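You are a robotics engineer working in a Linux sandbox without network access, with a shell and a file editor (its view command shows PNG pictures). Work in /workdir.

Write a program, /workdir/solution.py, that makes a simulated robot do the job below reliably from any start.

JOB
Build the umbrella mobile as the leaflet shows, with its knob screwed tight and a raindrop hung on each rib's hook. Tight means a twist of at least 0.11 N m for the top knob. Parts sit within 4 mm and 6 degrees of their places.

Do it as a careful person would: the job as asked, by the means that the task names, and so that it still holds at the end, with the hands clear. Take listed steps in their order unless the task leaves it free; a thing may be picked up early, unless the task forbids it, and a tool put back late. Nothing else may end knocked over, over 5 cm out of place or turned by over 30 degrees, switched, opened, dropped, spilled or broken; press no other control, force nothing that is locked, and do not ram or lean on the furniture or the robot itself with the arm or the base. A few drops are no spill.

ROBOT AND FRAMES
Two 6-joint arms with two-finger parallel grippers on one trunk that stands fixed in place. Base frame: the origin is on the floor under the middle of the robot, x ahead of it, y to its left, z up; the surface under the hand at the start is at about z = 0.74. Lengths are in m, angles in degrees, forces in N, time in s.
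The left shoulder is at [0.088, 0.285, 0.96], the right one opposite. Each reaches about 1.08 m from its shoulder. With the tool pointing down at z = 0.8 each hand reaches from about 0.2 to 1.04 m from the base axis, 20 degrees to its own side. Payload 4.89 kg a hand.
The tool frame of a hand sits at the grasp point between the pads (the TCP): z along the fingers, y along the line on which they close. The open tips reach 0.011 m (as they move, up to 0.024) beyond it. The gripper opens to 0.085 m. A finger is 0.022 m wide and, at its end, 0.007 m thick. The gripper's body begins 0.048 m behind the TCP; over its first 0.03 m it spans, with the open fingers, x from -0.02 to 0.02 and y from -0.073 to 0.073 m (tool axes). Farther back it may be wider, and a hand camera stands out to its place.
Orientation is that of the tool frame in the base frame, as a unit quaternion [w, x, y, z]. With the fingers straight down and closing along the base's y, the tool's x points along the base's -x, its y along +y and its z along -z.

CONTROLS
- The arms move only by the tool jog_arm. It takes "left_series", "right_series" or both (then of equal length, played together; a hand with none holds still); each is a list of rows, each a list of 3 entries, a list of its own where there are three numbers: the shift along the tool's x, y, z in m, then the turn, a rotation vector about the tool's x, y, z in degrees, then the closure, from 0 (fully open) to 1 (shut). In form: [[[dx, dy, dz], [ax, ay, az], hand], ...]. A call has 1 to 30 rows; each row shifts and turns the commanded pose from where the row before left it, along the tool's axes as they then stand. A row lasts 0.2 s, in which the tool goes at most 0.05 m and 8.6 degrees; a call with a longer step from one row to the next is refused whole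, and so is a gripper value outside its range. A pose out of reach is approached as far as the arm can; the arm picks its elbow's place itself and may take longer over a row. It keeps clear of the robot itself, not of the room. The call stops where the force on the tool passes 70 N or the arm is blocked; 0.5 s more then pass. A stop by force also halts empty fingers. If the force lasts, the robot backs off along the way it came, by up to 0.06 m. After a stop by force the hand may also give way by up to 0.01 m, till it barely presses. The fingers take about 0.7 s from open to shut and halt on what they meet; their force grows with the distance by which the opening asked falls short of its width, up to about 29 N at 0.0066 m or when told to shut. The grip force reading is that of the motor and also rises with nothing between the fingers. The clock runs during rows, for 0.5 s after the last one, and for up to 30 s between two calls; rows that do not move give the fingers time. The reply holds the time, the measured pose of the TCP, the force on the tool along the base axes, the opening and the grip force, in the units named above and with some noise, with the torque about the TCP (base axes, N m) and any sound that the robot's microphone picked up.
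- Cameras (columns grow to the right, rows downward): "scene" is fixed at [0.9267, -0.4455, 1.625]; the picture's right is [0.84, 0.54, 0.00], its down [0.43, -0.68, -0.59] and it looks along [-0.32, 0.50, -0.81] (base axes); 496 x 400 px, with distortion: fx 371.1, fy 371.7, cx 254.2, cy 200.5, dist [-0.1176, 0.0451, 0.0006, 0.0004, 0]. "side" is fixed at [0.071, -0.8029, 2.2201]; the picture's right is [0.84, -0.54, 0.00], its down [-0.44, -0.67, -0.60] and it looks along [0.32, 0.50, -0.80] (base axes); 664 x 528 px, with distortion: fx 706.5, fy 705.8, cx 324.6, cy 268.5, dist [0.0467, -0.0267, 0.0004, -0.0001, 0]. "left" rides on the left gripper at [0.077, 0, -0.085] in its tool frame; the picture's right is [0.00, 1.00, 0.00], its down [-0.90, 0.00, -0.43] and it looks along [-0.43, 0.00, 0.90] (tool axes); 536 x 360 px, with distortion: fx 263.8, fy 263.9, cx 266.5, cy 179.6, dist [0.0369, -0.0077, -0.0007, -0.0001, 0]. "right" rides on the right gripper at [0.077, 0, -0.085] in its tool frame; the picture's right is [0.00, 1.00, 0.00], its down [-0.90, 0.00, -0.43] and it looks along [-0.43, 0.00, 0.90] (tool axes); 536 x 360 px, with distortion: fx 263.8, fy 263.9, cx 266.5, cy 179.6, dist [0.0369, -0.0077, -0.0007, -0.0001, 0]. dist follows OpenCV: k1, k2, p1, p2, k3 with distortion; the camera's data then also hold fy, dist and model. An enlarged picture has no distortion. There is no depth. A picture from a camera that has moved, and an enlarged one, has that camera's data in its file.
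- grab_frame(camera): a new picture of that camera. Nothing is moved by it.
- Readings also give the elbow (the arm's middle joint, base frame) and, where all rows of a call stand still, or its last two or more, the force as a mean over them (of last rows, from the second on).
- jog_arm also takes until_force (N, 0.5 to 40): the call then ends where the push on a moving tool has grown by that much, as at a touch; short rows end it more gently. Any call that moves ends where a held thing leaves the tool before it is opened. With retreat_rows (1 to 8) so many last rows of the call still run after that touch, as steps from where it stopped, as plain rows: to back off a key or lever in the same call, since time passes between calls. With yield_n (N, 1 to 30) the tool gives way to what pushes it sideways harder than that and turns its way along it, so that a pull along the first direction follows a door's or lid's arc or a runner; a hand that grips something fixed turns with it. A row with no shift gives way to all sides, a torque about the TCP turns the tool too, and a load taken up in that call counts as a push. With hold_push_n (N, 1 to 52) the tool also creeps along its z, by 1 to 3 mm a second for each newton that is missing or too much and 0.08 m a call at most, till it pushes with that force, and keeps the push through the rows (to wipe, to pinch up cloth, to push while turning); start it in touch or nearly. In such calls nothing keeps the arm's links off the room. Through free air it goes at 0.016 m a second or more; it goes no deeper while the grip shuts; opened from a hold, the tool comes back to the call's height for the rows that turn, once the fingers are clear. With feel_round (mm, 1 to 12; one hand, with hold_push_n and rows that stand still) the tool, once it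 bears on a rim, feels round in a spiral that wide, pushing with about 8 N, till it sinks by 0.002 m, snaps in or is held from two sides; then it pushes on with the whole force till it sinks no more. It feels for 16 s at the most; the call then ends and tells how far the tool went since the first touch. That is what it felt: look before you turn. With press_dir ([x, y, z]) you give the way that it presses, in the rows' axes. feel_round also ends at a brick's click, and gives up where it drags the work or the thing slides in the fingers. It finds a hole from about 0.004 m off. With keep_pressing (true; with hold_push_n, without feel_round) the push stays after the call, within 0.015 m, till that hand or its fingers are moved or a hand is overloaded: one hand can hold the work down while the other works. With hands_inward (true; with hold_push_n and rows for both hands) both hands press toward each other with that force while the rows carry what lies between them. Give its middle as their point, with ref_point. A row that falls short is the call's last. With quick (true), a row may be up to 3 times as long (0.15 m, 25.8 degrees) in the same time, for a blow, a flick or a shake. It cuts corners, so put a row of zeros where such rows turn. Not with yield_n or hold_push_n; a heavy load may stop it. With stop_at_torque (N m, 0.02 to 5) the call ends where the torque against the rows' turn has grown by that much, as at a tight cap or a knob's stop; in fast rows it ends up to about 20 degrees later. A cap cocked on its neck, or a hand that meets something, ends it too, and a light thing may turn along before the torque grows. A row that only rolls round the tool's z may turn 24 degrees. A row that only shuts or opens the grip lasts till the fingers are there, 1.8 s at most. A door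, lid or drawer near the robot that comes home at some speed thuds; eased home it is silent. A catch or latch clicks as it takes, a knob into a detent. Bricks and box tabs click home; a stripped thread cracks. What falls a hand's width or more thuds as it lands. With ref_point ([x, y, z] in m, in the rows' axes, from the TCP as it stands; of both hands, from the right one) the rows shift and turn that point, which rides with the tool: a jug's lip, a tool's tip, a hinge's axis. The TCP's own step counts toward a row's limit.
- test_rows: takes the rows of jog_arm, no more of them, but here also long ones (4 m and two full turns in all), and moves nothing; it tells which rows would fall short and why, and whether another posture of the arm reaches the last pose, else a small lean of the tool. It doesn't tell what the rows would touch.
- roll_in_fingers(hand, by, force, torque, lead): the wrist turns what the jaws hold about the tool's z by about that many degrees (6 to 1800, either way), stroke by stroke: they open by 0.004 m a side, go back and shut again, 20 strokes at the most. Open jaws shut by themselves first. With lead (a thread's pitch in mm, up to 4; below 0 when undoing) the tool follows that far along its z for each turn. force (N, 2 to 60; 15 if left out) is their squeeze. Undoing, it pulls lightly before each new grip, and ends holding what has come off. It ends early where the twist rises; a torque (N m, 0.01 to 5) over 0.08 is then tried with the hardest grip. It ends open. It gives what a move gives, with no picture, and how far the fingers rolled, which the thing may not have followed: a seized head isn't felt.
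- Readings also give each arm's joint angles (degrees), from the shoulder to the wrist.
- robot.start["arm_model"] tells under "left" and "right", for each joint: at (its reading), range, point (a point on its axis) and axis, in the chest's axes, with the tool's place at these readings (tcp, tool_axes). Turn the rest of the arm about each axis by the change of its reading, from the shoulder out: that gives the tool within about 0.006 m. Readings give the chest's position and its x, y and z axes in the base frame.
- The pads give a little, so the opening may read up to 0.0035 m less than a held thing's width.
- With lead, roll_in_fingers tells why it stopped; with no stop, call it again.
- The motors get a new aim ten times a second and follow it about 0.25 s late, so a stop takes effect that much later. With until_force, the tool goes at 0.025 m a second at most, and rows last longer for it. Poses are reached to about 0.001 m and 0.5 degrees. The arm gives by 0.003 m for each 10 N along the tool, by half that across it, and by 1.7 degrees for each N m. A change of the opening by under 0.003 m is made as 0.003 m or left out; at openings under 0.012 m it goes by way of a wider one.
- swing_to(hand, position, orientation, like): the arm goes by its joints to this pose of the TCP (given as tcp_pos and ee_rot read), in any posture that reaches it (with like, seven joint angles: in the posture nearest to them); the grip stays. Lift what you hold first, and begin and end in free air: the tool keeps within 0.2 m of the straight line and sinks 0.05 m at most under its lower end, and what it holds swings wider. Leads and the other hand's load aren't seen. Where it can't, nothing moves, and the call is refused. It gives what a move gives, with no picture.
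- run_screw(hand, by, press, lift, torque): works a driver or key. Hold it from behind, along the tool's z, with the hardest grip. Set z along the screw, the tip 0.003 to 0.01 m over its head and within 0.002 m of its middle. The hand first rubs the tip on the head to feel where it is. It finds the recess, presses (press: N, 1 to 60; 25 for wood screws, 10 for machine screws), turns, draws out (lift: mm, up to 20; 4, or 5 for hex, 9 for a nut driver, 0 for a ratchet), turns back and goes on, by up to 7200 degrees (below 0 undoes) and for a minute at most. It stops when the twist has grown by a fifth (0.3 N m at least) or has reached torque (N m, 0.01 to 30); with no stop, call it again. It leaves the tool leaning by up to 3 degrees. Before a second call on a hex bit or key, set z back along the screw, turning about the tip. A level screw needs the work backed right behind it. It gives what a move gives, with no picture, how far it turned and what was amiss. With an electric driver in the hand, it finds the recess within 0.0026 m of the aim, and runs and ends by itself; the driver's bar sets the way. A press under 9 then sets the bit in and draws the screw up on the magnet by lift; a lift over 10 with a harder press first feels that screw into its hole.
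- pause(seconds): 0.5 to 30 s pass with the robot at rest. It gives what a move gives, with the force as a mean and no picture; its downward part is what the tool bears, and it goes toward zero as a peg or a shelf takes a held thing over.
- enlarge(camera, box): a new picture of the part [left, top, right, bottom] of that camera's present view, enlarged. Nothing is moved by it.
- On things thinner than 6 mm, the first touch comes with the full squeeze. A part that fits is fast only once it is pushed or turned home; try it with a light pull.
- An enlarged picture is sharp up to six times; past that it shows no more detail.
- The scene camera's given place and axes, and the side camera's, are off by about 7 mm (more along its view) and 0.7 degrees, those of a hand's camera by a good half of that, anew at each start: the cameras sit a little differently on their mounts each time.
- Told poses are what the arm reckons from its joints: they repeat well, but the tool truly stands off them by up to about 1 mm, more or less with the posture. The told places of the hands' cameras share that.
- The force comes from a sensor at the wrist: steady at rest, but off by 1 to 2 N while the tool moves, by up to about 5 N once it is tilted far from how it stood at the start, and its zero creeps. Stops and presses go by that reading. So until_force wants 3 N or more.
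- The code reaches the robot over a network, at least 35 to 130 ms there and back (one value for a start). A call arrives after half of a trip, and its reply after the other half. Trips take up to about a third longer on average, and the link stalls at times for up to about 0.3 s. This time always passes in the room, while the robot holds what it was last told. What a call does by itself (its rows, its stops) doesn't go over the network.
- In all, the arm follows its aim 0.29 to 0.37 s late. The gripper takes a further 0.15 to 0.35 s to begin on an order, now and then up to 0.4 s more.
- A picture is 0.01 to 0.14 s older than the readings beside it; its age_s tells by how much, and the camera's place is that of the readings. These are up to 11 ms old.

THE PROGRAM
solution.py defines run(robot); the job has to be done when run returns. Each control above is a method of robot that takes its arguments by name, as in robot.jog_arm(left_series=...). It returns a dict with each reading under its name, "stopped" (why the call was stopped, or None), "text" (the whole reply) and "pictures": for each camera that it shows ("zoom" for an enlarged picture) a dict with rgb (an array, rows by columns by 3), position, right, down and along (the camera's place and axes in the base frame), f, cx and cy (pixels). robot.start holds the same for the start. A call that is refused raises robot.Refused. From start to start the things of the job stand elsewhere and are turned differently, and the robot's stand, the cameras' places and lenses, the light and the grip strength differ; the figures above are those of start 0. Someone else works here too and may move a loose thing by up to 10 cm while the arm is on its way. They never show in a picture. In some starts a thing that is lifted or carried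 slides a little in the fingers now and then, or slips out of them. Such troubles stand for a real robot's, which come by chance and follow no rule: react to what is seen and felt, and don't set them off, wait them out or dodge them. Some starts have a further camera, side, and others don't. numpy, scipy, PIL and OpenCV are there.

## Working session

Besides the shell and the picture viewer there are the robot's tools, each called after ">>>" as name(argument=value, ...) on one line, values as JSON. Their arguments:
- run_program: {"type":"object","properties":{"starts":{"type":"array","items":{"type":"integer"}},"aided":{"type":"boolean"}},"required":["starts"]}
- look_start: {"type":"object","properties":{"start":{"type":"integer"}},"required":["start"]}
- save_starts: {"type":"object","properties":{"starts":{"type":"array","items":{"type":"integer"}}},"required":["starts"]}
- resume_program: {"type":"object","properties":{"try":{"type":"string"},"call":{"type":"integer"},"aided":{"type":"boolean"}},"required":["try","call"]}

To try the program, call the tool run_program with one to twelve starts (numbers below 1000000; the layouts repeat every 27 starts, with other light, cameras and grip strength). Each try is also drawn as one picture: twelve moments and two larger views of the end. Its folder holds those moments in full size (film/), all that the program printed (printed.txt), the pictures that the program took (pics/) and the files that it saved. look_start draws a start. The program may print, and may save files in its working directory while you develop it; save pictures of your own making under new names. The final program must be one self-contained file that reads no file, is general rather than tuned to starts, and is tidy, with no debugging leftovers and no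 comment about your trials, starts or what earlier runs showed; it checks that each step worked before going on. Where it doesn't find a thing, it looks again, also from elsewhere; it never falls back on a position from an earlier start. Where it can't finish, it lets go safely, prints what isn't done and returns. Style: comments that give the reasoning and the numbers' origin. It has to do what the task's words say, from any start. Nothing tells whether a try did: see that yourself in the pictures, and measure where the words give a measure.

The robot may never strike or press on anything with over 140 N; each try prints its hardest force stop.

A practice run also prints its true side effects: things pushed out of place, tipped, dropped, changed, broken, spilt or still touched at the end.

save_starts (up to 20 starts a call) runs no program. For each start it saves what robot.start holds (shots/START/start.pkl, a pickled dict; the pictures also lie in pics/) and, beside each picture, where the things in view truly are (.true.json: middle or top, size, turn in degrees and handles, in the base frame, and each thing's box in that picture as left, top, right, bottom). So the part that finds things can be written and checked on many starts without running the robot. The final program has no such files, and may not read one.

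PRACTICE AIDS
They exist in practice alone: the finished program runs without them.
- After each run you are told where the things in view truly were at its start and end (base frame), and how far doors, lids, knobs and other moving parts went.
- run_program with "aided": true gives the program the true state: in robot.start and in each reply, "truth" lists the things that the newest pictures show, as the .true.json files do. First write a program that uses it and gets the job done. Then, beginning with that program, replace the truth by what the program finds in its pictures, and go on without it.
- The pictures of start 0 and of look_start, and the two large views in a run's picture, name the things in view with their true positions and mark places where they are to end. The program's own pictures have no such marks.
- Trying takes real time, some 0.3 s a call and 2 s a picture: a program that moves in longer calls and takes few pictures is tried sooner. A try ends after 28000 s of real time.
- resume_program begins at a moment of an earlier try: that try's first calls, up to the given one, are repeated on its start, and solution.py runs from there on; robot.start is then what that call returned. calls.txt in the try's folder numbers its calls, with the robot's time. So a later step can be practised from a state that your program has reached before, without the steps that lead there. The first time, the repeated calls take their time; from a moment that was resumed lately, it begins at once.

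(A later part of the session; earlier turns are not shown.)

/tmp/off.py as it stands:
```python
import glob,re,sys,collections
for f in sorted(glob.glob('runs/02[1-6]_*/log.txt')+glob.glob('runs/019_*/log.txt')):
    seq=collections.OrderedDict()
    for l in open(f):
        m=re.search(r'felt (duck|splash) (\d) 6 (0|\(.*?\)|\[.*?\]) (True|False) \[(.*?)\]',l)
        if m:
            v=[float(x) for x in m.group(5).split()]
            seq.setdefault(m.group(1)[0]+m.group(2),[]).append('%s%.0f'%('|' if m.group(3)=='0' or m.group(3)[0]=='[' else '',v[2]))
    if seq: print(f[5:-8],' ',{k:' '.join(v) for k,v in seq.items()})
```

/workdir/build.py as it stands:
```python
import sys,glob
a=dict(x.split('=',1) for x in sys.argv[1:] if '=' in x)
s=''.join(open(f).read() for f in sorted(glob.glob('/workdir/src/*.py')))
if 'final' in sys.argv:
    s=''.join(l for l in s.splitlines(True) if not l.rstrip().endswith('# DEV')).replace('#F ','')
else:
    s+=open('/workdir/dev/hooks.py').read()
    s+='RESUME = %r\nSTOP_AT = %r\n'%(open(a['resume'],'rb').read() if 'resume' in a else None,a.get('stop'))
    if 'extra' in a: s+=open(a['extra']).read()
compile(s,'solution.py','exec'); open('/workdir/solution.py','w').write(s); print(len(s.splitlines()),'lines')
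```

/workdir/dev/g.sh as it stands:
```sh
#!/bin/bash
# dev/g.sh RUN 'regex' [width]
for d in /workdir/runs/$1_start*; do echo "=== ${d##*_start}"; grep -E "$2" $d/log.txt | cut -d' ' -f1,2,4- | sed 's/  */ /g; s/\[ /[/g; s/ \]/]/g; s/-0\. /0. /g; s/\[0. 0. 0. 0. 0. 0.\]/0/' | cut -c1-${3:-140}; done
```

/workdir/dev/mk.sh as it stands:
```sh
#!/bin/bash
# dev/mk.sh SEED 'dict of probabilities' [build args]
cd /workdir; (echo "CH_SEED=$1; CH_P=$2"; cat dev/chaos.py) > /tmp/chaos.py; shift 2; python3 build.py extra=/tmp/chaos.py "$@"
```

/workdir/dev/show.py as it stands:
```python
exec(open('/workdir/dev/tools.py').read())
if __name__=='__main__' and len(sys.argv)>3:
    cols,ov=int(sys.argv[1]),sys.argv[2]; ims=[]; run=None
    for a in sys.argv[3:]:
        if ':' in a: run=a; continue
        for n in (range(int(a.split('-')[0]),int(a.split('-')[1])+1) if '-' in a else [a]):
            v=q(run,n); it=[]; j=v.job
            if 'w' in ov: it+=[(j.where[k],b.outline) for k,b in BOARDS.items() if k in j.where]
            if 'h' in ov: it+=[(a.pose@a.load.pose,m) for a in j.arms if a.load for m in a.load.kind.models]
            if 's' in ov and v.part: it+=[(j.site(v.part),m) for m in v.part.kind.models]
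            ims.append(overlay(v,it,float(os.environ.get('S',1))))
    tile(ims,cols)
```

```bash
cd /workdir; dev/g.sh 027 'CHAOS|TROUBLE|closer|gather|pass' 120 | cut -d' ' -f3- ; sed -i "s/runs\/02\[1-6\]_/runs\/02[7-9]_/; s/+glob.glob('runs\/019_\*\/log.txt')//" /tmp/off.py; python3 /tmp/off.py
```

```text
CHAOS mast [774.75 -52.37 1075.22]
TROUBLE the mast has been dropped on purpose
closer mast [0.77 -0.05 0.77] 0.878 [818.75 -128.19 744.24 -79.99 20.83 78.15]
gather mast 187 2.21 16 [-16.98 -9.8 99.07 -125.64 -33.67 -96.36] False
pass mast 44 0.239 10 [-2.7 -1.56 157.67 -170. -45.55 -17.87] -108 -76.2
CHAOS hub [665.15 76.63 1074.42]
TROUBLE the hub has been dropped on purpose
closer hub [0.68 0.08 0.77] 0.584 [677.91 77.71 787.18 0.18 -0.42 -50.29]
gather hub 179 0.123 56 [0. 0. 8. 127.28 -127.28 -0.] True

CHAOS duck 2 [522.25 23.26 889.06]
TROUBLE the duck 2 has been dropped on purpose
closer duck 2 [0.53 -0.02 0.76] 0.831 [525.11 -34.29 764.4 -90.27 0.75 -1.57]
gather duck 2 499 2.83 49.2 [-3.91 -18.44 11.33 -58.93 83.33 84.27] False
pass duck 2 16 0.375 4 [1. 0. 30. 0. 180. 0.] 56.8 12.9
CHAOS hub [518.85 -210.44 826.66]
TROUBLE the hub has been dropped on purpose
closer hub [0.52 -0.21 0.77] 0.664 [518.86 -209.98 784.52 -0.03 0.03 -99.81]
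gather hub 495 0.0134 56 [0. 0. 8. 127.28 -127.28 -0.] True

CHAOS duck 1 [636.56 -28.58 889.48]
TROUBLE the duck 1 has been dropped on purpose
closer duck 1 [0.63 -0.02 0.76] 0.647 [634.57 -30.62 764.33 -89.61 -9.88 10.24]
gather duck 1 491 2.8 24 [-0.08 -21.14 -11.5 -69.46 -69.18 -69.44] False
pass duck 1 20 0.165 4 [1. 0. 30. 0. 180. 0.] -100 12.9
TROUBLE the duck 1 has slipped out of the fingers
closer duck 1 [0.61 -0.07 0.77] 0.588 [613.28 -74.96 761.84 0.14 -0.45 10.39]
CHAOS duck 2 [718.36 -334.58 823.98]
TROUBLE the duck 2 has been dropped on purpose
closer duck 2 [0.72 -0.33 0.77] 0.811 [717.87 -332.59 759.8 -0.45 -0.06 -108.41]
gather duck 2 333 0.401 4 [1. 0. 30. 0. 180. 0.] True
CHAOS hub [571.16 1.22 1074.18]
TROUBLE the hub has been dropped on purpose
closer hub [0.61 -0.04 0.77] 0.69 [607.15 -44.56 785.92 0.24 0.06 -137.25]
gather hub 22 2.29 56 [-11.38 -6.57 13.62 -168.7 -45.2 -22.44] True

CHAOS duck 1 [628.93 -223.11 888.8]
TROUBLE the duck 1 has been dropped on purpose
closer duck 1 [0.62 -0.21 0.78] 0.635 [621.07 -220.27 775.31 -44.3 -50.17 -74.17]
gather duck 1 248 2.44 4 [7.34 0. 28.59 0. -155. -0.] True
CHAOS splash 2 [748.83 -275.51 826.8]
TROUBLE the splash 2 has been dropped on purpose
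closer splash 2 [0.75 -0.27 0.77] 0.406 [748.22 -275.23 759.51 -0.46 0.28 -92.89]
closer splash 2 [0.75 -0.27 0.77] 0.37 [748.43 -275.1 759.55 -0.41 0.28 -92.88]
closer splash 2 [0.75 -0.28 0.77] 0.554 [748.16 -275.21 759.79 -0.76 0.55 -93.07]
gather splash 2 225 0.272 4 [0. 0. 32. 180. 0. 0.] True
CHAOS hub [631.63 -148.11 1074.3]
TROUBLE the hub has been dropped on purpose
closer hub [0.63 -0.15 0.77] 0.544 [630.45 -147.55 784.15 0.19 0.08 -86.13]
gather hub 443 0.00331 56 [0. 0. 8. 127.28 -127.28 -0.] True

CHAOS splash 1 [761.34 -349.64 890.04]
TROUBLE the splash 1 has been dropped on purpose
closer splash 1 [0.76 -0.35 0.77] 0.576 [761.68 -349.04 760.82 0.1 0.21 105.41]
gather splash 1 339 0.178 4 [0. 0. 32. 180. 0. 0.] True
CHAOS mast [699.74 7.56 1075.64]
TROUBLE the mast has been dropped on purpose
closer mast [0.76 -0.08 0.75] 0.629 [731.78 4.86 745.42 69.98 49.36 -28.69]
gather mast 353 2.32 16 [-15.82 9.13 93.01 24.96 93.14 -22.65] False
pass mast 79 0.0661 10 [0. 0. 158. 127.28 -127.28 -0.] 76 -145
CHAOS hub [608.84 69.26 1074.54]
TROUBLE the hub has been dropped on purpose
closer hub [0.61 0.03 0.79] 0.74 [612.92 19.15 789.65 91.62 -9.53 37.52]
gather hub 4 5.77 56 [30.89 17.83 -11.29 76.47 20.49 -132.22] False
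pass hub 164 0.703 56 [5.25 3.03 18.45 42.86 -159.97 5.57] -79.6 81.5

CHAOS duck 2 [654.02 -281.01 888.31]
TROUBLE the duck 2 has been dropped on purpose
closer duck 2 [0.65 -0.28 0.77] 0.809 [654.21 -279.83 759.73 -0.52 -0.22 -103.74]
gather duck 2 363 0.209 4 [1. 0. 30. 180. 0. 0.] True
CHAOS mast [786.02 -140.91 1073.11]
TROUBLE the mast has been dropped on purpose
closer mast [0.8 -0.17 0.84] 0.753 [796.3 -174.84 747.23 -0.29 -0.13 7.07]
CHAOS hub [647.62 -155.01 1074.01]
TROUBLE the hub has been dropped on purpose
closer hub [0.65 -0.15 0.77] 0.694 [649.33 -155.08 783.61 0.21 -0.31 -104.73]
gather hub 477 0.0271 56 [0. 0. 8. 127.28 -127.28 -0.] True
027_start137   {'d1': '|0', 'd2': '|-0', 's1': '|-0', 's2': '|0'}
027_start138   {'d1': '|0', 'd2': '|0', 's1': '|-0', 's2': '|-0'}
027_start140   {'d2': '|0', 's1': '|-0', 's2': '|-0'}
027_start145   {'d1': '|0', 'd2': '|-0', 's1': '|0', 's2': '|0'}
027_start146   {'d1': '|0', 'd2': '|1', 's1': '|-0', 's2': '|0'}
027_start147   {'d1': '|8 10 10 0', 'd2': '|0', 's1': '|0', 's2': '|0'}
```

```bash
cd /workdir; dev/mk.sh 11 "dict(duck=0,splash=0,mast=0,hub=0,rib=0.35,cap=0.7,knob=0.6,drop=0.4)"
```

```text
2078 lines
```

>>> run_program(starts=[148,163,165,168,170,174])

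```text
start 148: the program ran to its end; ended at 1883 s after 762 calls; force stops 0; side effects: none; picture: runs/028_start148/film.png
truly, at the start (base frame, m): puddle base middle [0.699, -0.019, 0.758], turned -87.0 degrees; plywood duck middle [0.771, -0.363, 0.772], turned -75.0 degrees; plywood duck middle [0.816, -0.351, 0.772], turned -75.0 degrees; plywood splash middle [0.86, -0.339, 0.772], turned -75.0 degrees; plywood splash middle [0.904, -0.327, 0.772], turned -75.0 degrees; mobile mast middle [0.893, -0.191, 0.849], turned -75.0 degrees; slotted hub middle [0.754, -0.243, 0.772], turned -75.0 degrees; umbrella rib middle [0.794, 0.218, 0.782], turned -73.0 degrees; hanging raindrop middle [0.759, 0.327, 0.781], turned -73.0 degrees; umbrella rib middle [0.828, 0.228, 0.782], turned -73.0 degrees; hanging raindrop middle [0.794, 0.338, 0.781], turned -73.0 degrees; umbrella rib middle [0.862, 0.239, 0.782], turned -73.0 degrees; hanging raindrop middle [0.828, 0.349, 0.781], turned -73.0 degrees; umbrella rib middle [0.897, 0.25, 0.782], turned -73.0 degrees; hanging raindrop middle [0.862, 0.359, 0.781], turned -73.0 degrees; umbrella rib middle [0.931, 0.26, 0.782], turned -73.0 degrees
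truly, at the end (base frame, m): puddle base middle [0.68, -0.006, 0.758], turned -87.0 degrees; plywood duck middle [0.637, -0.049, 0.774], turned -87.0 degrees; plywood duck middle [0.632, 0.045, 0.774], turned -87.0 degrees; plywood splash middle [0.713, -0.051, 0.774], turned 93.0 degrees; plywood splash middle [0.708, 0.053, 0.774], turned -87.0 degrees; mobile mast middle [0.676, -0.001, 0.853], turned -88.0 degrees; slotted hub middle [0.676, -0.001, 0.89], turned -88.0 degrees; umbrella rib middle [0.679, -0.063, 0.904], turned -87.0 degrees; hanging raindrop middle [0.681, -0.106, 0.876], turned 3.0 degrees; umbrella rib middle [0.674, 0.061, 0.905], turned 93.0 degrees; hanging raindrop middle [0.673, 0.103, 0.878], turned 3.0 degrees; umbrella rib middle [0.732, -0.029, 0.904], turned -28.0 degrees; hanging raindrop middle [0.768, -0.05, 0.875], turned 62.0 degrees; umbrella rib middle [0.622, 0.028, 0.905], turned 152.0 degrees; hanging raindrop middle [0.584, 0.048, 0.878], turned 62.0 degrees; umbrella rib middle [0.729, 0.032, 0.904], turned 32.0 degrees
The mobile is built and its knob is tight.

start 163: the program ran to its end; ended at 2433 s after 1031 calls; force stops 0; side effects: none; picture: runs/028_start163/film.png
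truly, at the start (base frame, m): puddle base middle [0.747, -0.039, 0.758], turned 6.0 degrees; plywood duck middle [0.673, -0.347, 0.772], turned -87.0 degrees; plywood duck middle [0.719, -0.345, 0.772], turned -87.0 degrees; plywood splash middle [0.765, -0.342, 0.772], turned -87.0 degrees; plywood splash middle [0.811, -0.339, 0.772], turned -87.0 degrees; mobile mast middle [0.828, -0.204, 0.849], turned -87.0 degrees; slotted hub middle [0.681, -0.226, 0.772], turned -87.0 degrees; umbrella rib middle [0.541, 0.255, 0.782], turned -118.0 degrees; hanging raindrop middle [0.596, 0.356, 0.781], turned -118.0 degrees; umbrella rib middle [0.573, 0.238, 0.782], turned -118.0 degrees; hanging raindrop middle [0.627, 0.339, 0.781], turned -118.0 degrees; umbrella rib middle [0.604, 0.221, 0.782], turned -118.0 degrees; hanging raindrop middle [0.659, 0.322, 0.781], turned -118.0 degrees; umbrella rib middle [0.636, 0.204, 0.782], turned -118.0 degrees; hanging raindrop middle [0.691, 0.305, 0.781], turned -118.0 degrees; umbrella rib middle [0.668, 0.186, 0.782], turned -118.0 degrees
truly, at the end (base frame, m): puddle base middle [0.665, -0.018, 0.758], turned 6.0 degrees; plywood duck middle [0.71, -0.059, 0.774], turned 6.0 degrees; plywood duck middle [0.617, -0.069, 0.774], turned 6.0 degrees; plywood splash middle [0.708, 0.017, 0.774], turned 6.0 degrees; plywood splash middle [0.604, 0.005, 0.774], turned -174.0 degrees; mobile mast middle [0.658, -0.021, 0.854], turned -54.0 degrees; slotted hub middle [0.658, -0.02, 0.89], turned -54.0 degrees; umbrella rib middle [0.72, -0.014, 0.904], turned 6.0 degrees; hanging raindrop middle [0.595, 0.357, 0.781], turned -119.0 degrees; umbrella rib middle [0.596, -0.026, 0.903], turned -174.0 degrees; hanging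 raindrop middle [0.627, 0.34, 0.781], turned -119.0 degrees; umbrella rib middle [0.683, 0.037, 0.902], turned 67.0 degrees; hanging raindrop middle [0.658, 0.322, 0.781], turned -119.0 degrees; umbrella rib middle [0.045, -0.18, 0.048], turned 176.0 degrees; hanging raindrop middle [0.69, 0.305, 0.781], turned -119.0 degrees; umbrella rib middle [0.622, 0.031, 0.902], turned 126.0 degrees
Trouble: the rib 4 is not to be seen.
Trouble: the rib 6 has slipped out of the fingers.
Trouble: the fingers missed the rib 6.
Trouble: the rib 6 is not to be seen.
Trouble: the rib 6 is not to be seen.
Trouble: the rib 6 is not to be seen.
Giving up: one step has failed again and again.
Not built in: rib 6, cap, knob, drop 1, drop 2, drop 3, drop 4, drop 5, drop 6

start 165: the program ran to its end; ended at 1782 s after 698 calls; force stops 0; side effects: none; picture: runs/028_start165/film.png
truly, at the start (base frame, m): puddle base middle [0.454, 0.01, 0.758], turned -28.0 degrees; plywood duck middle [0.485, -0.328, 0.772], turned -100.0 degrees; plywood duck middle [0.53, -0.336, 0.772], turned -100.0 degrees; plywood splash middle [0.575, -0.343, 0.772], turned -100.0 degrees; plywood splash middle [0.621, -0.351, 0.772], turned -100.0 degrees; mobile mast middle [0.667, -0.223, 0.849], turned -100.0 degrees; slotted hub middle [0.519, -0.212, 0.772], turned -100.0 degrees; umbrella rib middle [0.521, 0.233, 0.782], turned -92.0 degrees; hanging raindrop middle [0.524, 0.348, 0.781], turned -92.0 degrees; umbrella rib middle [0.557, 0.232, 0.782], turned -92.0 degrees; hanging raindrop middle [0.56, 0.347, 0.781], turned -92.0 degrees; umbrella rib middle [0.592, 0.231, 0.782], turned -92.0 degrees; hanging raindrop middle [0.596, 0.346, 0.781], turned -92.0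 degrees; umbrella rib middle [0.628, 0.23, 0.782], turned -92.0 degrees; hanging raindrop middle [0.632, 0.345, 0.781], turned -92.0 degrees; umbrella rib middle [0.664, 0.228, 0.782], turned -92.0 degrees
truly, at the end (base frame, m): puddle base middle [0.506, -0.009, 0.758], turned -28.0 degrees; plywood duck middle [0.52, -0.069, 0.774], turned -28.0 degrees; plywood duck middle [0.437, -0.024, 0.774], turned -28.0 degrees; plywood splash middle [0.56, -0.004, 0.774], turned 153.0 degrees; plywood splash middle [0.469, 0.045, 0.774], turned 152.0 degrees; mobile mast middle [0.499, -0.011, 0.854], turned -88.0 degrees; slotted hub middle [0.499, -0.012, 0.89], turned -88.0 degrees; umbrella rib middle [0.554, -0.042, 0.902], turned -28.0 degrees; hanging raindrop middle [0.523, 0.349, 0.781], turned -92.0 degrees; umbrella rib middle [0.444, 0.017, 0.904], turned 152.0 degrees; hanging raindrop middle [0.559, 0.348, 0.781], turned -92.0 degrees; umbrella rib middle [0.552, 0.021, 0.904], turned 32.0 degrees; hanging raindrop middle [0.595, 0.347, 0.781], turned -92.0 degrees; umbrella rib middle [0.446, -0.045, 0.903], turned -148.0 degrees; hanging raindrop middle [0.631, 0.345, 0.781], turned -92.0 degrees; umbrella rib middle [0.555, -0.024, 0.764], turned 46.0 degrees
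Trouble: the base was not where it had been.
Trouble: there was no getting hold of the rib 5 where it lay.
Trouble: there was no getting hold of the rib 5 where it lay.
Trouble: there was no getting hold of the rib 5 where it lay.
Trouble: there was no getting hold of the rib 5 where it lay.
Trouble: the rib 5 has slipped out of the fingers.
Trouble: there was no getting hold of the rib 5 where it lay.
Trouble: there was no getting hold of the rib 5 where it lay.
Trouble: there was no getting hold of the rib 5 where it lay.
Trouble: there was no getting hold of the rib 5 where it lay.
Trouble: there was no getting hold of the rib 5 where it lay.
Trouble: there was no getting hold of the rib 5 where it lay.
Trouble: there was no getting hold of the rib 5 where it lay.
Trouble: there was no getting hold of the rib 5 where it lay.
Trouble: there was no getting hold of the rib 5 where it lay.
Giving up: one step has failed again and again.
Not built in: rib 5, cap, knob, drop 1, drop 2, drop 3, drop 4, drop 5, drop 6

start 168: the program ran to its end; ended at 2260 s after 907 calls; force stops 0; side effects: none; picture: runs/028_start168/film.png
truly, at the start (base frame, m): puddle base middle [0.811, 0.045, 0.758], turned -141.0 degrees; plywood duck middle [0.682, -0.305, 0.772], turned -77.0 degrees; plywood duck middle [0.727, -0.294, 0.772], turned -77.0 degrees; plywood splash middle [0.772, -0.283, 0.772], turned -77.0 degrees; plywood splash middle [0.816, -0.272, 0.772], turned -77.0 degrees; mobile mast middle [0.808, -0.136, 0.849], turned -77.0 degrees; slotted hub middle [0.668, -0.185, 0.772], turned -77.0 degrees; umbrella rib middle [0.757, 0.285, 0.782], turned -80.0 degrees; hanging raindrop middle [0.738, 0.398, 0.781], turned -80.0 degrees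; umbrella rib middle [0.793, 0.291, 0.782], turned -80.0 degrees; hanging raindrop middle [0.773, 0.404, 0.781], turned -80.0 degrees; umbrella rib middle [0.828, 0.297, 0.782], turned -80.0 degrees; hanging raindrop middle [0.809, 0.41, 0.781], turned -80.0 degrees; umbrella rib middle [0.864, 0.303, 0.782], turned -80.0 degrees; hanging raindrop middle [0.844, 0.416, 0.781], turned -80.0 degrees; umbrella rib middle [0.899, 0.309, 0.782], turned -80.0 degrees
truly, at the end (base frame, m): puddle base middle [0.671, 0.0, 0.758], turned -141.0 degrees; plywood duck middle [0.611, 0.009, 0.774], turned -141.0 degrees; plywood duck middle [0.683, 0.069, 0.774], turned -141.0 degrees; plywood splash middle [0.655, -0.053, 0.774], turned 39.0 degrees; plywood splash middle [0.735, 0.013, 0.774], turned -141.0 degrees; mobile mast middle [0.673, 0.006, 0.853], turned -81.0 degrees; slotted hub middle [0.673, 0.006, 0.89], turned -80.0 degrees; umbrella rib middle [0.625, -0.034, 0.904], turned -140.0 degrees; hanging raindrop middle [0.594, -0.061, 0.875], turned -51.0 degrees; umbrella rib middle [0.72, 0.045, 0.906], turned 40.0 degrees; hanging raindrop middle [0.753, 0.073, 0.879], turned -51.0 degrees; umbrella rib middle [0.683, -0.055, 0.904], turned -80.0 degrees; hanging raindrop middle [0.69, -0.095, 0.876], turned 9.0 degrees; umbrella rib middle [0.662, 0.067, 0.905], turned 100.0 degrees; hanging raindrop middle [0.655, 0.108, 0.877], turned 9.0 degrees; umbrella rib middle [0.731, -0.016, 0.906], turned -20.0 degrees
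Trouble: the knob was not held bore downward.
Trouble: the knob was not held bore downward.
Trouble: the knob was not held bore downward.
The mobile is built and its knob is tight.

start 170: the program ran to its end; ended at 5575 s after 2268 calls; force stops 0; side effects: none; picture: runs/028_start170/film.png
truly, at the start (base frame, m): puddle base middle [0.764, 0.067, 0.758], turned 177.0 degrees; plywood duck middle [0.756, -0.214, 0.772], turned -112.0 degrees; plywood duck middle [0.799, -0.231, 0.772], turned -112.0 degrees; plywood splash middle [0.842, -0.248, 0.772], turned -112.0 degrees; plywood splash middle [0.885, -0.264, 0.772], turned -112.0 degrees; mobile mast middle [0.957, -0.149, 0.849], turned -112.0 degrees; slotted hub middle [0.814, -0.107, 0.772], turned -112.0 degrees; umbrella rib middle [0.674, 0.267, 0.782], turned -60.0 degrees; hanging raindrop middle [0.616, 0.366, 0.781], turned -60.0 degrees; umbrella rib middle [0.705, 0.285, 0.782], turned -60.0 degrees; hanging raindrop middle [0.647, 0.385, 0.781], turned -60.0 degrees; umbrella rib middle [0.736, 0.303, 0.782], turned -60.0 degrees; hanging raindrop middle [0.678, 0.403, 0.781], turned -60.0 degrees; umbrella rib middle [0.767, 0.321, 0.782], turned -60.0 degrees; hanging raindrop middle [0.709, 0.421, 0.781], turned -60.0 degrees; umbrella rib middle [0.798, 0.339, 0.782], turned -60.0 degrees
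truly, at the end (base frame, m): puddle base middle [0.672, 0.004, 0.758], turned 175.0 degrees; plywood duck middle [0.635, 0.052, 0.774], turned 176.0 degrees; plywood duck middle [0.73, 0.045, 0.774], turned 175.0 degrees; plywood splash middle [0.624, -0.023, 0.774], turned 175.0 degrees; plywood splash middle [0.728, -0.031, 0.774], turned 175.0 degrees; mobile mast middle [0.678, 0.007, 0.853], turned -125.0 degrees; slotted hub middle [0.678, 0.007, 0.89], turned -124.0 degrees; umbrella rib middle [0.616, 0.011, 0.904], turned 176.0 degrees; hanging raindrop middle [0.575, 0.015, 0.875], turned -94.0 degrees; umbrella rib middle [0.74, 0.003, 0.905], turned -4.0 degrees; hanging raindrop middle [0.783, 0.0, 0.878], turned -94.0 degrees; umbrella rib middle [0.644, -0.045, 0.904], turned -124.0 degrees; hanging raindrop middle [0.622, -0.078, 0.876], turned -34.0 degrees; umbrella rib middle [0.713, 0.058, 0.905], turned 56.0 degrees; hanging raindrop middle [0.737, 0.094, 0.877], turned -34.0 degrees; umbrella rib middle [0.705, -0.049, 0.905], turned -64.0 degrees
Trouble: the splash 1 did not go home.
Trouble: the splash 1 did not go home.
Trouble: the splash 1 did not go home.
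Trouble: the splash 1 did not go home.
Trouble: the splash 1 did not go home.
Trouble: the splash 1 cannot be made out in the fingers.
Trouble: the splash 1 is not to be seen.
Trouble: the splash 1 is not to be seen.
Trouble: the fingers missed the rib 5.
Trouble: the cap is not to be seen.
Trouble: the cap is not to be seen.
Trouble: the cap is not to be seen.
Trouble: the knob was not held bore downward.
The mobile is built and its knob is tight.

start 174: the program ran to its end; ended at 2080 s after 848 calls; force stops 0; side effects: none; picture: runs/028_start174/film.png
truly, at the start (base frame, m): puddle base middle [0.782, 0.027, 0.758], turned -165.0 degrees; plywood duck middle [0.61, -0.269, 0.772], turned -102.0 degrees; plywood duck middle [0.655, -0.279, 0.772], turned -102.0 degrees; plywood splash middle [0.7, -0.289, 0.772], turned -102.0 degrees; plywood splash middle [0.745, -0.299, 0.772], turned -102.0 degrees; mobile mast middle [0.798, -0.173, 0.849], turned -102.0 degrees; slotted hub middle [0.65, -0.155, 0.772], turned -102.0 degrees; umbrella rib middle [0.734, 0.287, 0.782], turned -102.0 degrees; hanging raindrop middle [0.758, 0.4, 0.781], turned -102.0 degrees; umbrella rib middle [0.769, 0.28, 0.782], turned -102.0 degrees; hanging raindrop middle [0.793, 0.392, 0.781], turned -102.0 degrees; umbrella rib middle [0.804, 0.272, 0.782], turned -102.0 degrees; hanging raindrop middle [0.828, 0.385, 0.781], turned -102.0 degrees; umbrella rib middle [0.84, 0.265, 0.782], turned -102.0 degrees; hanging raindrop middle [0.864, 0.377, 0.781], turned -102.0 degrees; umbrella rib middle [0.875, 0.257, 0.782], turned -102.0 degrees
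truly, at the end (base frame, m): puddle base middle [0.66, 0.013, 0.758], turned -165.0 degrees; plywood duck middle [0.609, 0.046, 0.774], turned -165.0 degrees; plywood duck middle [0.699, 0.071, 0.774], turned -165.0 degrees; plywood splash middle [0.624, -0.029, 0.774], turned -165.0 degrees; plywood splash middle [0.724, -0.001, 0.774], turned -165.0 degrees; mobile mast middle [0.665, 0.018, 0.853], turned -48.0 degrees; slotted hub middle [0.665, 0.018, 0.89], turned -44.0 degrees; umbrella rib middle [0.605, 0.001, 0.905], turned -164.0 degrees; hanging raindrop middle [0.565, -0.011, 0.877], turned 106.0 degrees; umbrella rib middle [0.725, 0.035, 0.904], turned 16.0 degrees; hanging raindrop middle [0.764, 0.046, 0.876], turned 106.0 degrees; umbrella rib middle [0.65, -0.042, 0.904], turned -104.0 degrees; hanging raindrop middle [0.64, -0.082, 0.875], turned 165.0 degrees; umbrella rib middle [0.68, 0.078, 0.905], turned 76.0 degrees; hanging raindrop middle [0.69, 0.119, 0.878], turned 165.0 degrees; umbrella rib middle [0.71, -0.025, 0.904], turned -44.0 degrees
Trouble: the knob was not held bore downward.
Trouble: the knob was not held bore downward.
Trouble: the knob was not held bore downward.
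The mobile is built and its knob is tight.
```

```bash
cd /workdir; grep -E 'splash 1|pad|follow|TROUBLE|bring' runs/028_start170/log.txt | grep -v -E 'guess|locate.*None' | cut -c1-150 | sed -n 12,75p
```

```text
c104 p26 t208 == checkpoint splash 1 stored
c106 p27 t214 follow tray [-0.28 -0.07  0.73  0.    0.    0.02] [[0.72]]
c110 p27 t221 gripped splash 1 4.1 4 [ 0.41 -0.14  0.37]
c112 p27 t225 bring low 1
c115 p28 t230 pad [-0.11  0.    0.07  0.    0.    0.  ] [[0.46]]
c115 p28 t230 inspect splash 1 [ 1.04  0.   -0.25 -0.   -0.15  0.  ] [0.57]
c115 p28 t230 bring low 1
c118 p29 t234 follow base [-0.01 -0.14  0.54  0.    0.    0.  ] [[0.55]]
c121 p29 t238 felt splash 1 6 [0. 0. 0. 0. 0. 0.] True [-0.41  0.19 29.45] [0.7 0.4 1.8]
c121 p29 t238 TROUBLE the splash 1 did not go home
c128 p30 t251 pad [-0.24  0.    0.81 -0.   -0.   -0.  ] [[0.4]]
c128 p30 t251 inspect splash 1 [  5.81   0.    15.57  -0.   -18.82  -0.  ] [0.25]
c131 p31 t257 follow base [ 0.53  0.2   0.4   0.    0.   -0.2 ] [[0.45]]
c134 p31 t262 felt splash 1 6 [0. 0. 0. 0. 0. 0.] True [ 1.87 -0.49  9.53] [1.3 0.5 1.4]
c137 p31 t266 felt splash 1 6 (1.1, 0, 0, 0, 0, 0) True [ 3.79 -0.21  9.82] [0.1 0.4 1.1]
c140 p31 t271 felt splash 1 6 (-1.1, 0, 0, 0, 0, 0) True [ 1.57 -0.27  9.52] [0.1 1.5 0.7]
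c145 p31 t277 felt splash 1 6 (0, 1.1, 0, 0, 0, 0) True [ 1.98 -0.7   9.59] [1.2 0.8 1.8]
c150 p31 t284 felt splash 1 6 (0, -1.1, 0, 0, 0, 0) True [ 3.99  0.78 14.19] [-0.5  1.2  2.2]
c153 p31 t288 felt splash 1 6 (np.float64(2.2), np.float64(0.0), 0, 0, 0, 0) True [ 6.37  0.08 12.64] [0.7 0.4 1.5]
c158 p31 t294 felt splash 1 6 (np.float64(1.5556349186104048), np.float64(1.5556349186104046), 0, 0, 0, 0) True [ 5.23 -1.35 12.39] [-0.1  0.9  0.9]
c162 p31 t300 felt splash 1 6 (np.float64(1.3471114790620887e-16), np.float64(2.2), 0, 0, 0, 0) True [ 4.49 -2.07 13.81] [-0.5  1.1  1.3]
c167 p31 t306 felt splash 1 6 (np.float64(-1.5556349186104046), np.float64(1.5556349186104048), 0, 0, 0, 0) True [ 0.57 -1.41  9.34] [1.8 0.8 1.7]
c170 p31 t311 felt splash 1 6 (np.float64(-2.2), np.float64(2.6942229581241775e-16), 0, 0, 0, 0) True [-0.28 -0.35  9.42] [1.6 0.3 0.8]
c174 p31 t316 felt splash 1 6 (np.float64(-1.555634918610405), np.float64(-1.5556349186104046), 0, 0, 0, 0) True [ 3.15  1.54 14.37] [-0.3  0.7  1.6]
c179 p31 t322 felt splash 1 6 (np.float64(-4.0413344371862655e-16), np.float64(-2.2), 0, 0, 0, 0) True [ 5.16  2.69 13.79] [0.1 1.  1.3]
c183 p31 t328 felt splash 1 6 (np.float64(1.5556349186104044), np.float64(-1.555634918610405), 0, 0, 0, 0) True [ 5.35  1.77 13.3 ] [0.4 0.6 1.4]
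c184 p31 t329 TROUBLE the splash 1 did not go home
c188 p32 t336 pad [ 0.05  0.   -0.01  0.    0.    0.  ] [[0.33]]
c188 p32 t336 inspect splash 1 [-0.18  0.   -0.54  0.    1.64  0.  ] [0.25]
c191 p33 t342 follow base [-0.31 -0.2   0.14  0.    0.    0.06] [[0.47]]
c193 p33 t346 felt splash 1 6 [0. 0. 0. 0. 0. 0.] True [ 1.97 -0.38 10.33] [0.8 0.2 0.7]
c198 p33 t353 felt splash 1 6 (1.1, 0, 0, 0, 0, 0) True [ 3.1  -0.45 10.6 ] [0.6 1.1 0.9]
c202 p33 t358 felt splash 1 6 (-1.1, 0, 0, 0, 0, 0) True [0.9  0.08 9.82] [ 1.2 -0.2  1. ]
c207 p33 t365 felt splash 1 6 (0, 1.1, 0, 0, 0, 0) True [ 2.12 -0.21  9.76] [0.5 0.7 1.5]
c212 p33 t372 felt splash 1 6 (0, -1.1, 0, 0, 0, 0) True [2.43 0.68 9.87] [ 1.5 -0.4  1.5]
c216 p33 t377 felt splash 1 6 (np.float64(2.2), np.float64(0.0), 0, 0, 0, 0) True [ 6.21 -0.43 12.15] [-0.7  0.5  0.2]
c220 p33 t383 felt splash 1 6 (np.float64(1.5556349186104048), np.float64(1.5556349186104046), 0, 0, 0, 0) True [ 3.42 -1.19  9.77] [0.9 1.6 0.4]
c225 p33 t390 felt splash 1 6 (np.float64(1.3471114790620887e-16), np.float64(2.2), 0, 0, 0, 0) True [ 2.23 -1.92  9.51] [1.8 2.2 0.7]
c229 p33 t395 felt splash 1 6 (np.float64(-1.5556349186104046), np.float64(1.5556349186104048), 0, 0, 0, 0) True [ 1.61 -1.18  9.71] [-0.4  0.5  0.4]
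c232 p33 t399 felt splash 1 6 (np.float64(-2.2), np.float64(2.6942229581241775e-16), 0, 0, 0, 0) True [ 0.16 -0.18  9.53] [1.6 0.3 0.9]
c236 p33 t404 felt splash 1 6 (np.float64(-1.555634918610405), np.float64(-1.5556349186104046), 0, 0, 0, 0) True [ 2.81  1.75 14.57] [0.2 1.1 1.2]
c240 p33 t410 felt splash 1 6 (np.float64(-4.0413344371862655e-16), np.float64(-2.2), 0, 0, 0, 0) True [ 3.41  2.51 14.28] [0.4 1.1 1.1]
c245 p33 t416 felt splash 1 6 (np.float64(1.5556349186104044), np.float64(-1.555634918610405), 0, 0, 0, 0) True [ 5.49  2.05 13.32] [0.4 1.  1.1]
c246 p33 t417 TROUBLE the splash 1 did not go home
c250 p34 t424 pad [ 0.16 -0.    0.42  0.    0.    0.  ] [[0.45]]
c250 p34 t424 inspect splash 1 [-0.41  0.   -0.1   0.    4.14  0.  ] [0.25]
c253 p35 t431 follow base [ 0.16 -0.09  0.47  0.    0.   -0.07] [[0.52]]
c256 p35 t436 felt splash 1 6 [0. 0. 0. 0. 0. 0.] True [ 2.51 -0.37 14.06] [0.9 0.6 1.6]
c260 p35 t441 felt splash 1 6 (1.1, 0, 0, 0, 0, 0) True [ 3.96  0.14 14.34] [0.4 0.9 1.3]
c264 p35 t446 felt splash 1 6 (-1.1, 0, 0, 0, 0, 0) True [-0.27 -0.34 10.5 ] [1.  0.6 0.5]
c267 p35 t450 felt splash 1 6 (0, 1.1, 0, 0, 0, 0) True [ 2.52 -0.99 12.93] [-0.4  0.7 -0.1]
c272 p35 t457 felt splash 1 6 (0, -1.1, 0, 0, 0, 0) True [ 1.59  1.05 11.4 ] [ 1.2 -2.2 -0.7]
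c277 p35 t464 felt splash 1 6 (np.float64(2.2), np.float64(0.0), 0, 0, 0, 0) True [ 4.24 -0.39 13.96] [1.8 0.8 1.1]
c281 p35 t469 felt splash 1 6 (np.float64(1.5556349186104048), np.float64(1.5556349186104046), 0, 0, 0, 0) True [ 4.69 -1.92 14.17] [1.3 1.5 1.9]
c284 p35 t473 felt splash 1 6 (np.float64(1.3471114790620887e-16), np.float64(2.2), 0, 0, 0, 0) True [ 2.66 -1.89 13.82] [0.5 2.  1.5]
c288 p35 t478 felt splash 1 6 (np.float64(-1.5556349186104046), np.float64(1.5556349186104048), 0, 0, 0, 0) True [-1.27 -1.18 10.01] [1.6 0.5 1.2]
c293 p35 t485 felt splash 1 6 (np.float64(-2.2), np.float64(2.6942229581241775e-16), 0, 0, 0, 0) True [-0.74  0.09 10.09] [ 2.3 -0.1  1.6]
c298 p35 t492 felt splash 1 6 (np.float64(-1.555634918610405), np.float64(-1.5556349186104046), 0, 0, 0, 0) True [ 2.03  2.19 15.61] [0.2 0.5 1.2]
c302 p35 t497 felt splash 1 6 (np.float64(-4.0413344371862655e-16), np.float64(-2.2), 0, 0, 0, 0) True [ 4.13  2.44 14.81] [0.4 1.  1.9]
c307 p35 t503 felt splash 1 6 (np.float64(1.5556349186104044), np.float64(-1.555634918610405), 0, 0, 0, 0) True [ 3.12  1.29 13.92] [-0.2  0.7  1.6]
c308 p35 t505 TROUBLE the splash 1 did not go home
c312 p36 t512 pad [-0.18  0.    0.1  -0.    0.    0.  ] [[0.32]]
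c312 p36 t512 inspect splash 1 [-0.44  0.    0.54 -0.    5.99  0.  ] [0.23]
c315 p37 t518 follow base [ 0.24 -0.15  0.48  0.    0.   -0.09] [[0.56]]
```

```bash
cd /workdir; python3 dev/show.py 3 h 028:170 28 30 32 34 36 38; grep -A3 -E "^c(119|120|121) " runs/028_start170/replies.txt | grep -E "^c|stopped|time" | cut -c1-250;  grep -E 'splash 1|TROUBLE' runs/028_start170/log.txt | grep -v -E 'guess|locate.*None|felt' | cut -c1-150 | sed -n 12,75p
```

```text
c119 jog_arm {}
time: 235.3
c120 jog_arm {}
time: 236.6
c121 jog_arm {'until_force': 6}
time: 237.8
c369 p37 t592 TROUBLE the splash 1 did not go home
c373 p38 t599 inspect splash 1 [ 0.28 -0.   15.21 -0.    9.22 -0.  ] [0.24]
c373 p38 t599 pass splash 1 176 7.33 4 [  38.06    0.     36.85   -0.   -102.92   -0.  ] -103 105
c380 p38 t625 gripped splash 1 4.1 4 [-1.34 -0.38  1.39]
c387 p39 t646 inspect splash 1 [ -0.12  -0.    -6.94   0.   -20.95   0.  ] [0.16]
c396 p39 t676 TROUBLE the splash 1 cannot be made out in the fingers
c422 p43 t726 == checkpoint splash 1 lost
c437 p49 t760 locate splash 1 [0.84 0.14 0.77] 0.19 [ 979.62  121.05  748.3    36.52   48.61 -112.12]
c443 p52 t772 closer splash 1 [0.98 0.11 0.76] 0.153 [ 976.3   124.34  753.13   32.89   68.08 -100.05]
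c456 p58 t808 locate splash 1 [ 0.84 -0.06  0.77] 0.253 [965.43  54.02 744.38  69.56  59.38 105.06]
c463 p61 t823 closer splash 1 [0.98 0.06 0.75] 0 None
c484 p70 t882 locate splash 1 [0.64 0.34 0.77] 0.137 [718.45 239.86 788.15  -5.09 -96.3   55.4 ]
c568 p106 t1122 TROUBLE the splash 1 is not to be seen
c583 p112 t1160 locate splash 1 [0.84 0.14 0.77] 0.157 [966.3   58.02 745.88 -48.78  35.04 -95.69]
c589 p115 t1176 locate splash 1 [0.84 0.34 0.77] 0.155 [987.23 401.46 757.71  40.85  84.19 -86.36]
c603 p121 t1214 locate splash 1 [0.64 0.14 0.77] 0.251 [677.    23.57 764.55 102.68 -15.4   41.12]
c609 p124 t1230 closer splash 1 [0.68 0.01 0.76] 0 None
c616 p127 t1251 locate splash 1 [ 0.64 -0.06  0.77] 0.271 [662.39   9.64 771.6  -66.35 106.31 -37.81]
c623 p130 t1267 closer splash 1 [0.67 0.01 0.77] 0 None
c630 p133 t1286 locate splash 1 [0.64 0.34 0.77] 0.201 [ 655.19  372.43  774.24 -108.37   62.61   65.69]
c637 p136 t1308 closer splash 1 [0.65 0.38 0.77] 0 None
c719 p172 t1536 TROUBLE the splash 1 is not to be seen
c734 p178 t1572 locate splash 1 [0.84 0.14 0.77] 0.442 [829.71 130.92 753.34  18.26 -67.6   27.17]
c740 p181 t1587 closer splash 1 [0.82 0.13 0.76] 0.548 [830.28 130.92 752.65  18.44 -67.9   26.96]
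c740 p181 t1587 gather splash 1 194 2.38 4 [  23.17   -0.     -0.93   -0.   -110.4    -0.  ] False
c747 p181 t1608 gripped splash 1 4.1 4 [ 0.75 -0.95 -1.33]
c753 p182 t1625 inspect splash 1 [ 0.52 -0.    0.55 -0.    1.11  0.  ] [0.53]
c753 p182 t1625 pass splash 1 15 1.68 4 [ -3.12   0.    31.67 179.01   0.    18.82] 103 -105
c761 p182 t1652 gripped splash 1 4.1 4 [0.13 1.87 1.98]
c767 p183 t1670 inspect splash 1 [-0.92  0.   -0.38 -0.    0.89 -0.  ] [0.48]
c779 p185 t1690 confirm splash 1 left [0.66 0.01] [[0.63]] 0.644
c835 p196 t1792 TROUBLE the rib 1 has been dropped on purpose
c903 p211 t1975 TROUBLE the rib 2 has been dropped on purpose
c988 p230 t2183 TROUBLE the rib 4 has been dropped on purpose
c1043 p243 t2316 TROUBLE the rib 5 has been dropped on purpose
c1076 p252 t2405 TROUBLE the fingers missed the rib 5
c1165 p271 t2626 TROUBLE the cap has been dropped on purpose
c1341 p346 t3108 TROUBLE the cap is not to be seen
c1516 p421 t3582 TROUBLE the cap is not to be seen
c1689 p496 t4040 TROUBLE the cap is not to be seen
c1914 p581 t4626 TROUBLE the knob has been dropped on purpose
c1961 p594 t4750 TROUBLE the knob was not held bore downward
c2059 p621 t5129 TROUBLE the drop 2 has been dropped on purpose
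c2122 p635 t5277 TROUBLE the drop 3 has been dropped on purpose
c2262 p674 t5563 == checkpoint splash 1 placed
c2263 p675 t5563 confirm splash 1 left [0.56 0.24] [[0.43]] 0.644
```

View /workdir/v/a.png

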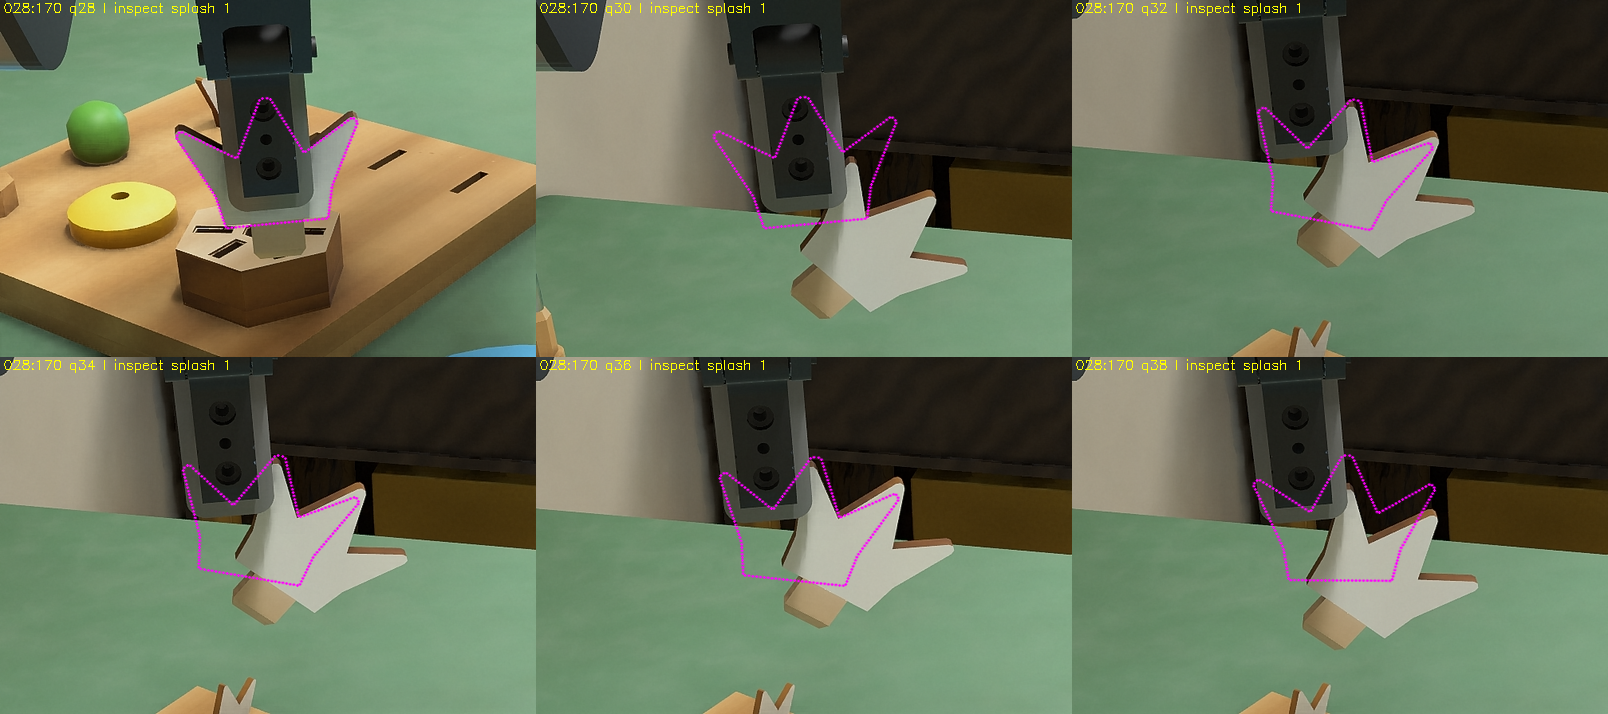

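```bash
cd /workdir; dev/g.sh 028 'CHAOS|slipped|not to be|missed|no getting|closer.* 0\.[3-9]|gather|drag |pass' 110 | cut -d' ' -f1,2,4- | awk '/^===|^1[0-9][0-9]$/{p=($0 ~ /163|165/)} p' | cut -c1-125 | head -90
```

```text
=== 163
c234 p53 rib 3 [735.6 -35.1 1074.3]
c254 p62 rib 3 [0.81 -0.15 0.75] 0.98 [770.85 -169.66 763.79 -112.72 -7.79 24.59]
c254 p62 rib 3 105 3.32 48.2 [10.48 -15.86 4.95 1.1 103.36 110.39] False
c267 p64 rib 3 4 1.23 4 [33.34 0. 28.09 0. -155. -0.] 29.8 27.3
c305 p70 rib 4 [633.2 -37.6 1073.7]
c350 p91 rib 4 [0.68 0.21 0.79] 0.158 [663.58 179.33 748.12 25.62 -44.24 57.67]
c371 p100 rib 4 [0.71 0.19 0.79] 0.167 [695.72 162.39 748.58 25.27 -44.14 57.88]
c444 p133 the rib 4 is not to be seen
c458 p134 rib 5 [690.9 174.9 1074.9]
c479 p143 rib 5 [0.7 0.2 0.79] 0.951 [726.27 234.69 810.77 3.63 53.13 -114.6]
c479 p143 rib 5 44 4.67 69.4 [43.57 -10.97 -3.63 -85.49 53.75 40.57] False
c492 p145 rib 5 20 1.59 4 [27. 0. 29.5 0. 180. 0.] -69 145
c526 p149 rib 6 [736.6 -35.9 1074.]
c546 p158 rib 6 [0.84 -0.05 0.74] 0.96 [810.28 -6.3 742.2 -81.71 44.11 -44.47]
c546 p158 rib 6 17 3.27 39.1 [61.25 -19.95 -4.25 -83.99 39.06 39.07] False
c553 p158 the rib 6 has slipped out of the fingers
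c575 p167 rib 6 [0.83 -0.03 0.74] 0.974 [813.54 13.75 742.24 -77.08 54.91 -55.29]
c575 p167 rib 6 24 5.54 31.7 [100.78 -20.72 -23.04 -81.2 46.78 46.73] False
c583 p167 the fingers missed the rib 6
c611 p179 rib 4 [0.87 -0.04 0.74] 0.912 [889.53 3.46 742.09 -57.17 85.27 -85.31]
c611 p179 rib 4 47 2.86 37.6 [59.38 -22.41 -1.66 -80.41 19.7 41.75] False
c624 p181 rib 4 21 0.278 4 [27. 0. 29.5 0. 180. 0.] 131 -0.876
c774 p241 the rib 6 is not to be seen
c902 p298 the rib 6 is not to be seen
c1030 p355 the rib 6 is not to be seen
=== 165
c295 p70 rib 5 [547.5 -9.7 1074.6]
c315 p79 rib 5 [0.58 -0.03 0.78] 0.714 [531.44 -22.41 781.75 -41.72 14.15 -11.14]
c315 p79 18 -11.7 [595.23 -42.94 774.42 53.57 -19.29 95.42] [39.8 -3.95 0.]
c319 p79 there was no getting hold of the rib 5 where it lay
c341 p88 rib 5 [0.58 -0.04 0.77] 0.879 [529.66 -32.51 781.88 -44.76 11.08 -1.24]
c341 p88 7 -7.44 [583.27 -34. 781.48 42.17 40.5 -104.25] [38.03 -12.39 0.]
c346 p88 there was no getting hold of the rib 5 where it lay
c389 p101 rib 5 [0.58 -0.03 0.78] 0.66 [531.22 -30.73 783.25 -42.81 12.36 -0.64]
c389 p101 11 -7.37 [612.88 -43.3 764.52 42.87 26.37 21.74] [38.52 10.77 0.]
c393 p101 there was no getting hold of the rib 5 where it lay
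c415 p110 rib 5 [0.58 -0.04 0.78] 0.79 [531.46 -41.33 784.26 -44.52 9.44 9.63]
c415 p110 16 -15.1 [614.94 -46.83 759.98 25.86 -12.64 102.72] [39.7 4.88 0.]
c420 p110 there was no getting hold of the rib 5 where it lay
c442 p119 rib 5 [0.58 -0.04 0.76] 0.899 [532.72 -60.45 764.85 -88.2 -20.17 20.23]
c442 p119 rib 5 19 6.3 33.1 [103.54 -15.63 -31.85 -68.6 42.99 62.71] False
c449 p119 the rib 5 has slipped out of the fingers
c472 p128 rib 5 [0.55 -0.04 0.76] 0.644 [505.59 -58.99 764.29 -87.63 -21.23 20.97]
c472 p128 2 11.4 [602.63 -37.51 768.11 39.85 30.22 -4.22] [37.75 -13.23 0.]
c476 p128 there was no getting hold of the rib 5 where it lay
c499 p137 rib 5 [0.55 -0.03 0.76] 0.628 [506.03 -61.86 764.38 -86.89 -25.03 24.78]
c499 p137 4 5 [593.71 -38.19 767.54 34.7 -11.74 164.34] [21.26 -33.88 0.]
c503 p137 there was no getting hold of the rib 5 where it lay
c526 p146 rib 5 [0.55 -0.03 0.76] 0.762 [506.3 -62.02 764.33 -87.05 -25.32 25.34]
c526 p146 5 10.3 [600.38 -31.24 767.47 45.78 20.34 11.68] [38.37 -11.3 0.]
c531 p146 there was no getting hold of the rib 5 where it lay
c554 p155 rib 5 [0.54 -0.03 0.76] 0.546 [505.73 -62.09 764.17 -86.83 -26.42 26.59]
c554 p155 5 15.9 [607.29 -22.62 767.88 -21.38 25.64 -144.62] [23.36 -32.47 0.]
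c558 p155 there was no getting hold of the rib 5 where it lay
c581 p164 rib 5 [0.54 -0.03 0.76] 0.614 [506.79 -63.56 764.52 -86.42 -28.02 28.04]
c581 p164 2 8.53 [596.57 -30.06 767.55 33.46 -0.78 145.22] [13.41 -37.68 0.]
c586 p164 there was no getting hold of the rib 5 where it lay
c608 p173 rib 5 [0.55 -0.04 0.76] 0.653 [510.88 -65.15 764.26 -86.86 -27.29 27.39]
c608 p173 3 10.2 [592.61 -33.96 771.68 59.14 2.2 108.] [10.09 -38.71 0.]
c614 p173 there was no getting hold of the rib 5 where it lay
c636 p182 rib 5 [0.55 -0.04 0.76] 0.669 [509.42 -64.83 763.93 -86.52 -27.62 27.34]
c636 p182 1 10.9 [597.73 -32.49 769.15 -33.34 55.49 -131.75] [15.44 -36.9 0.]
c642 p182 there was no getting hold of the rib 5 where it lay
c666 p191 rib 5 [0.55 -0.03 0.76] 0.777 [511.51 -67.5 764.49 -85.76 -31.84 32.03]
c666 p191 there was no getting hold of the rib 5 where it lay
c692 p203 rib 5 [0.55 -0.03 0.76] 0.534 [511.37 -67.11 764.36 -85.46 -31.85 31.74]
c692 p203 1 22 [609.57 -18.92 764.68 33.16 37.46 5.99] [19.22 -35.08 0.]
c695 p203 there was no getting hold of the rib 5 where it lay
```

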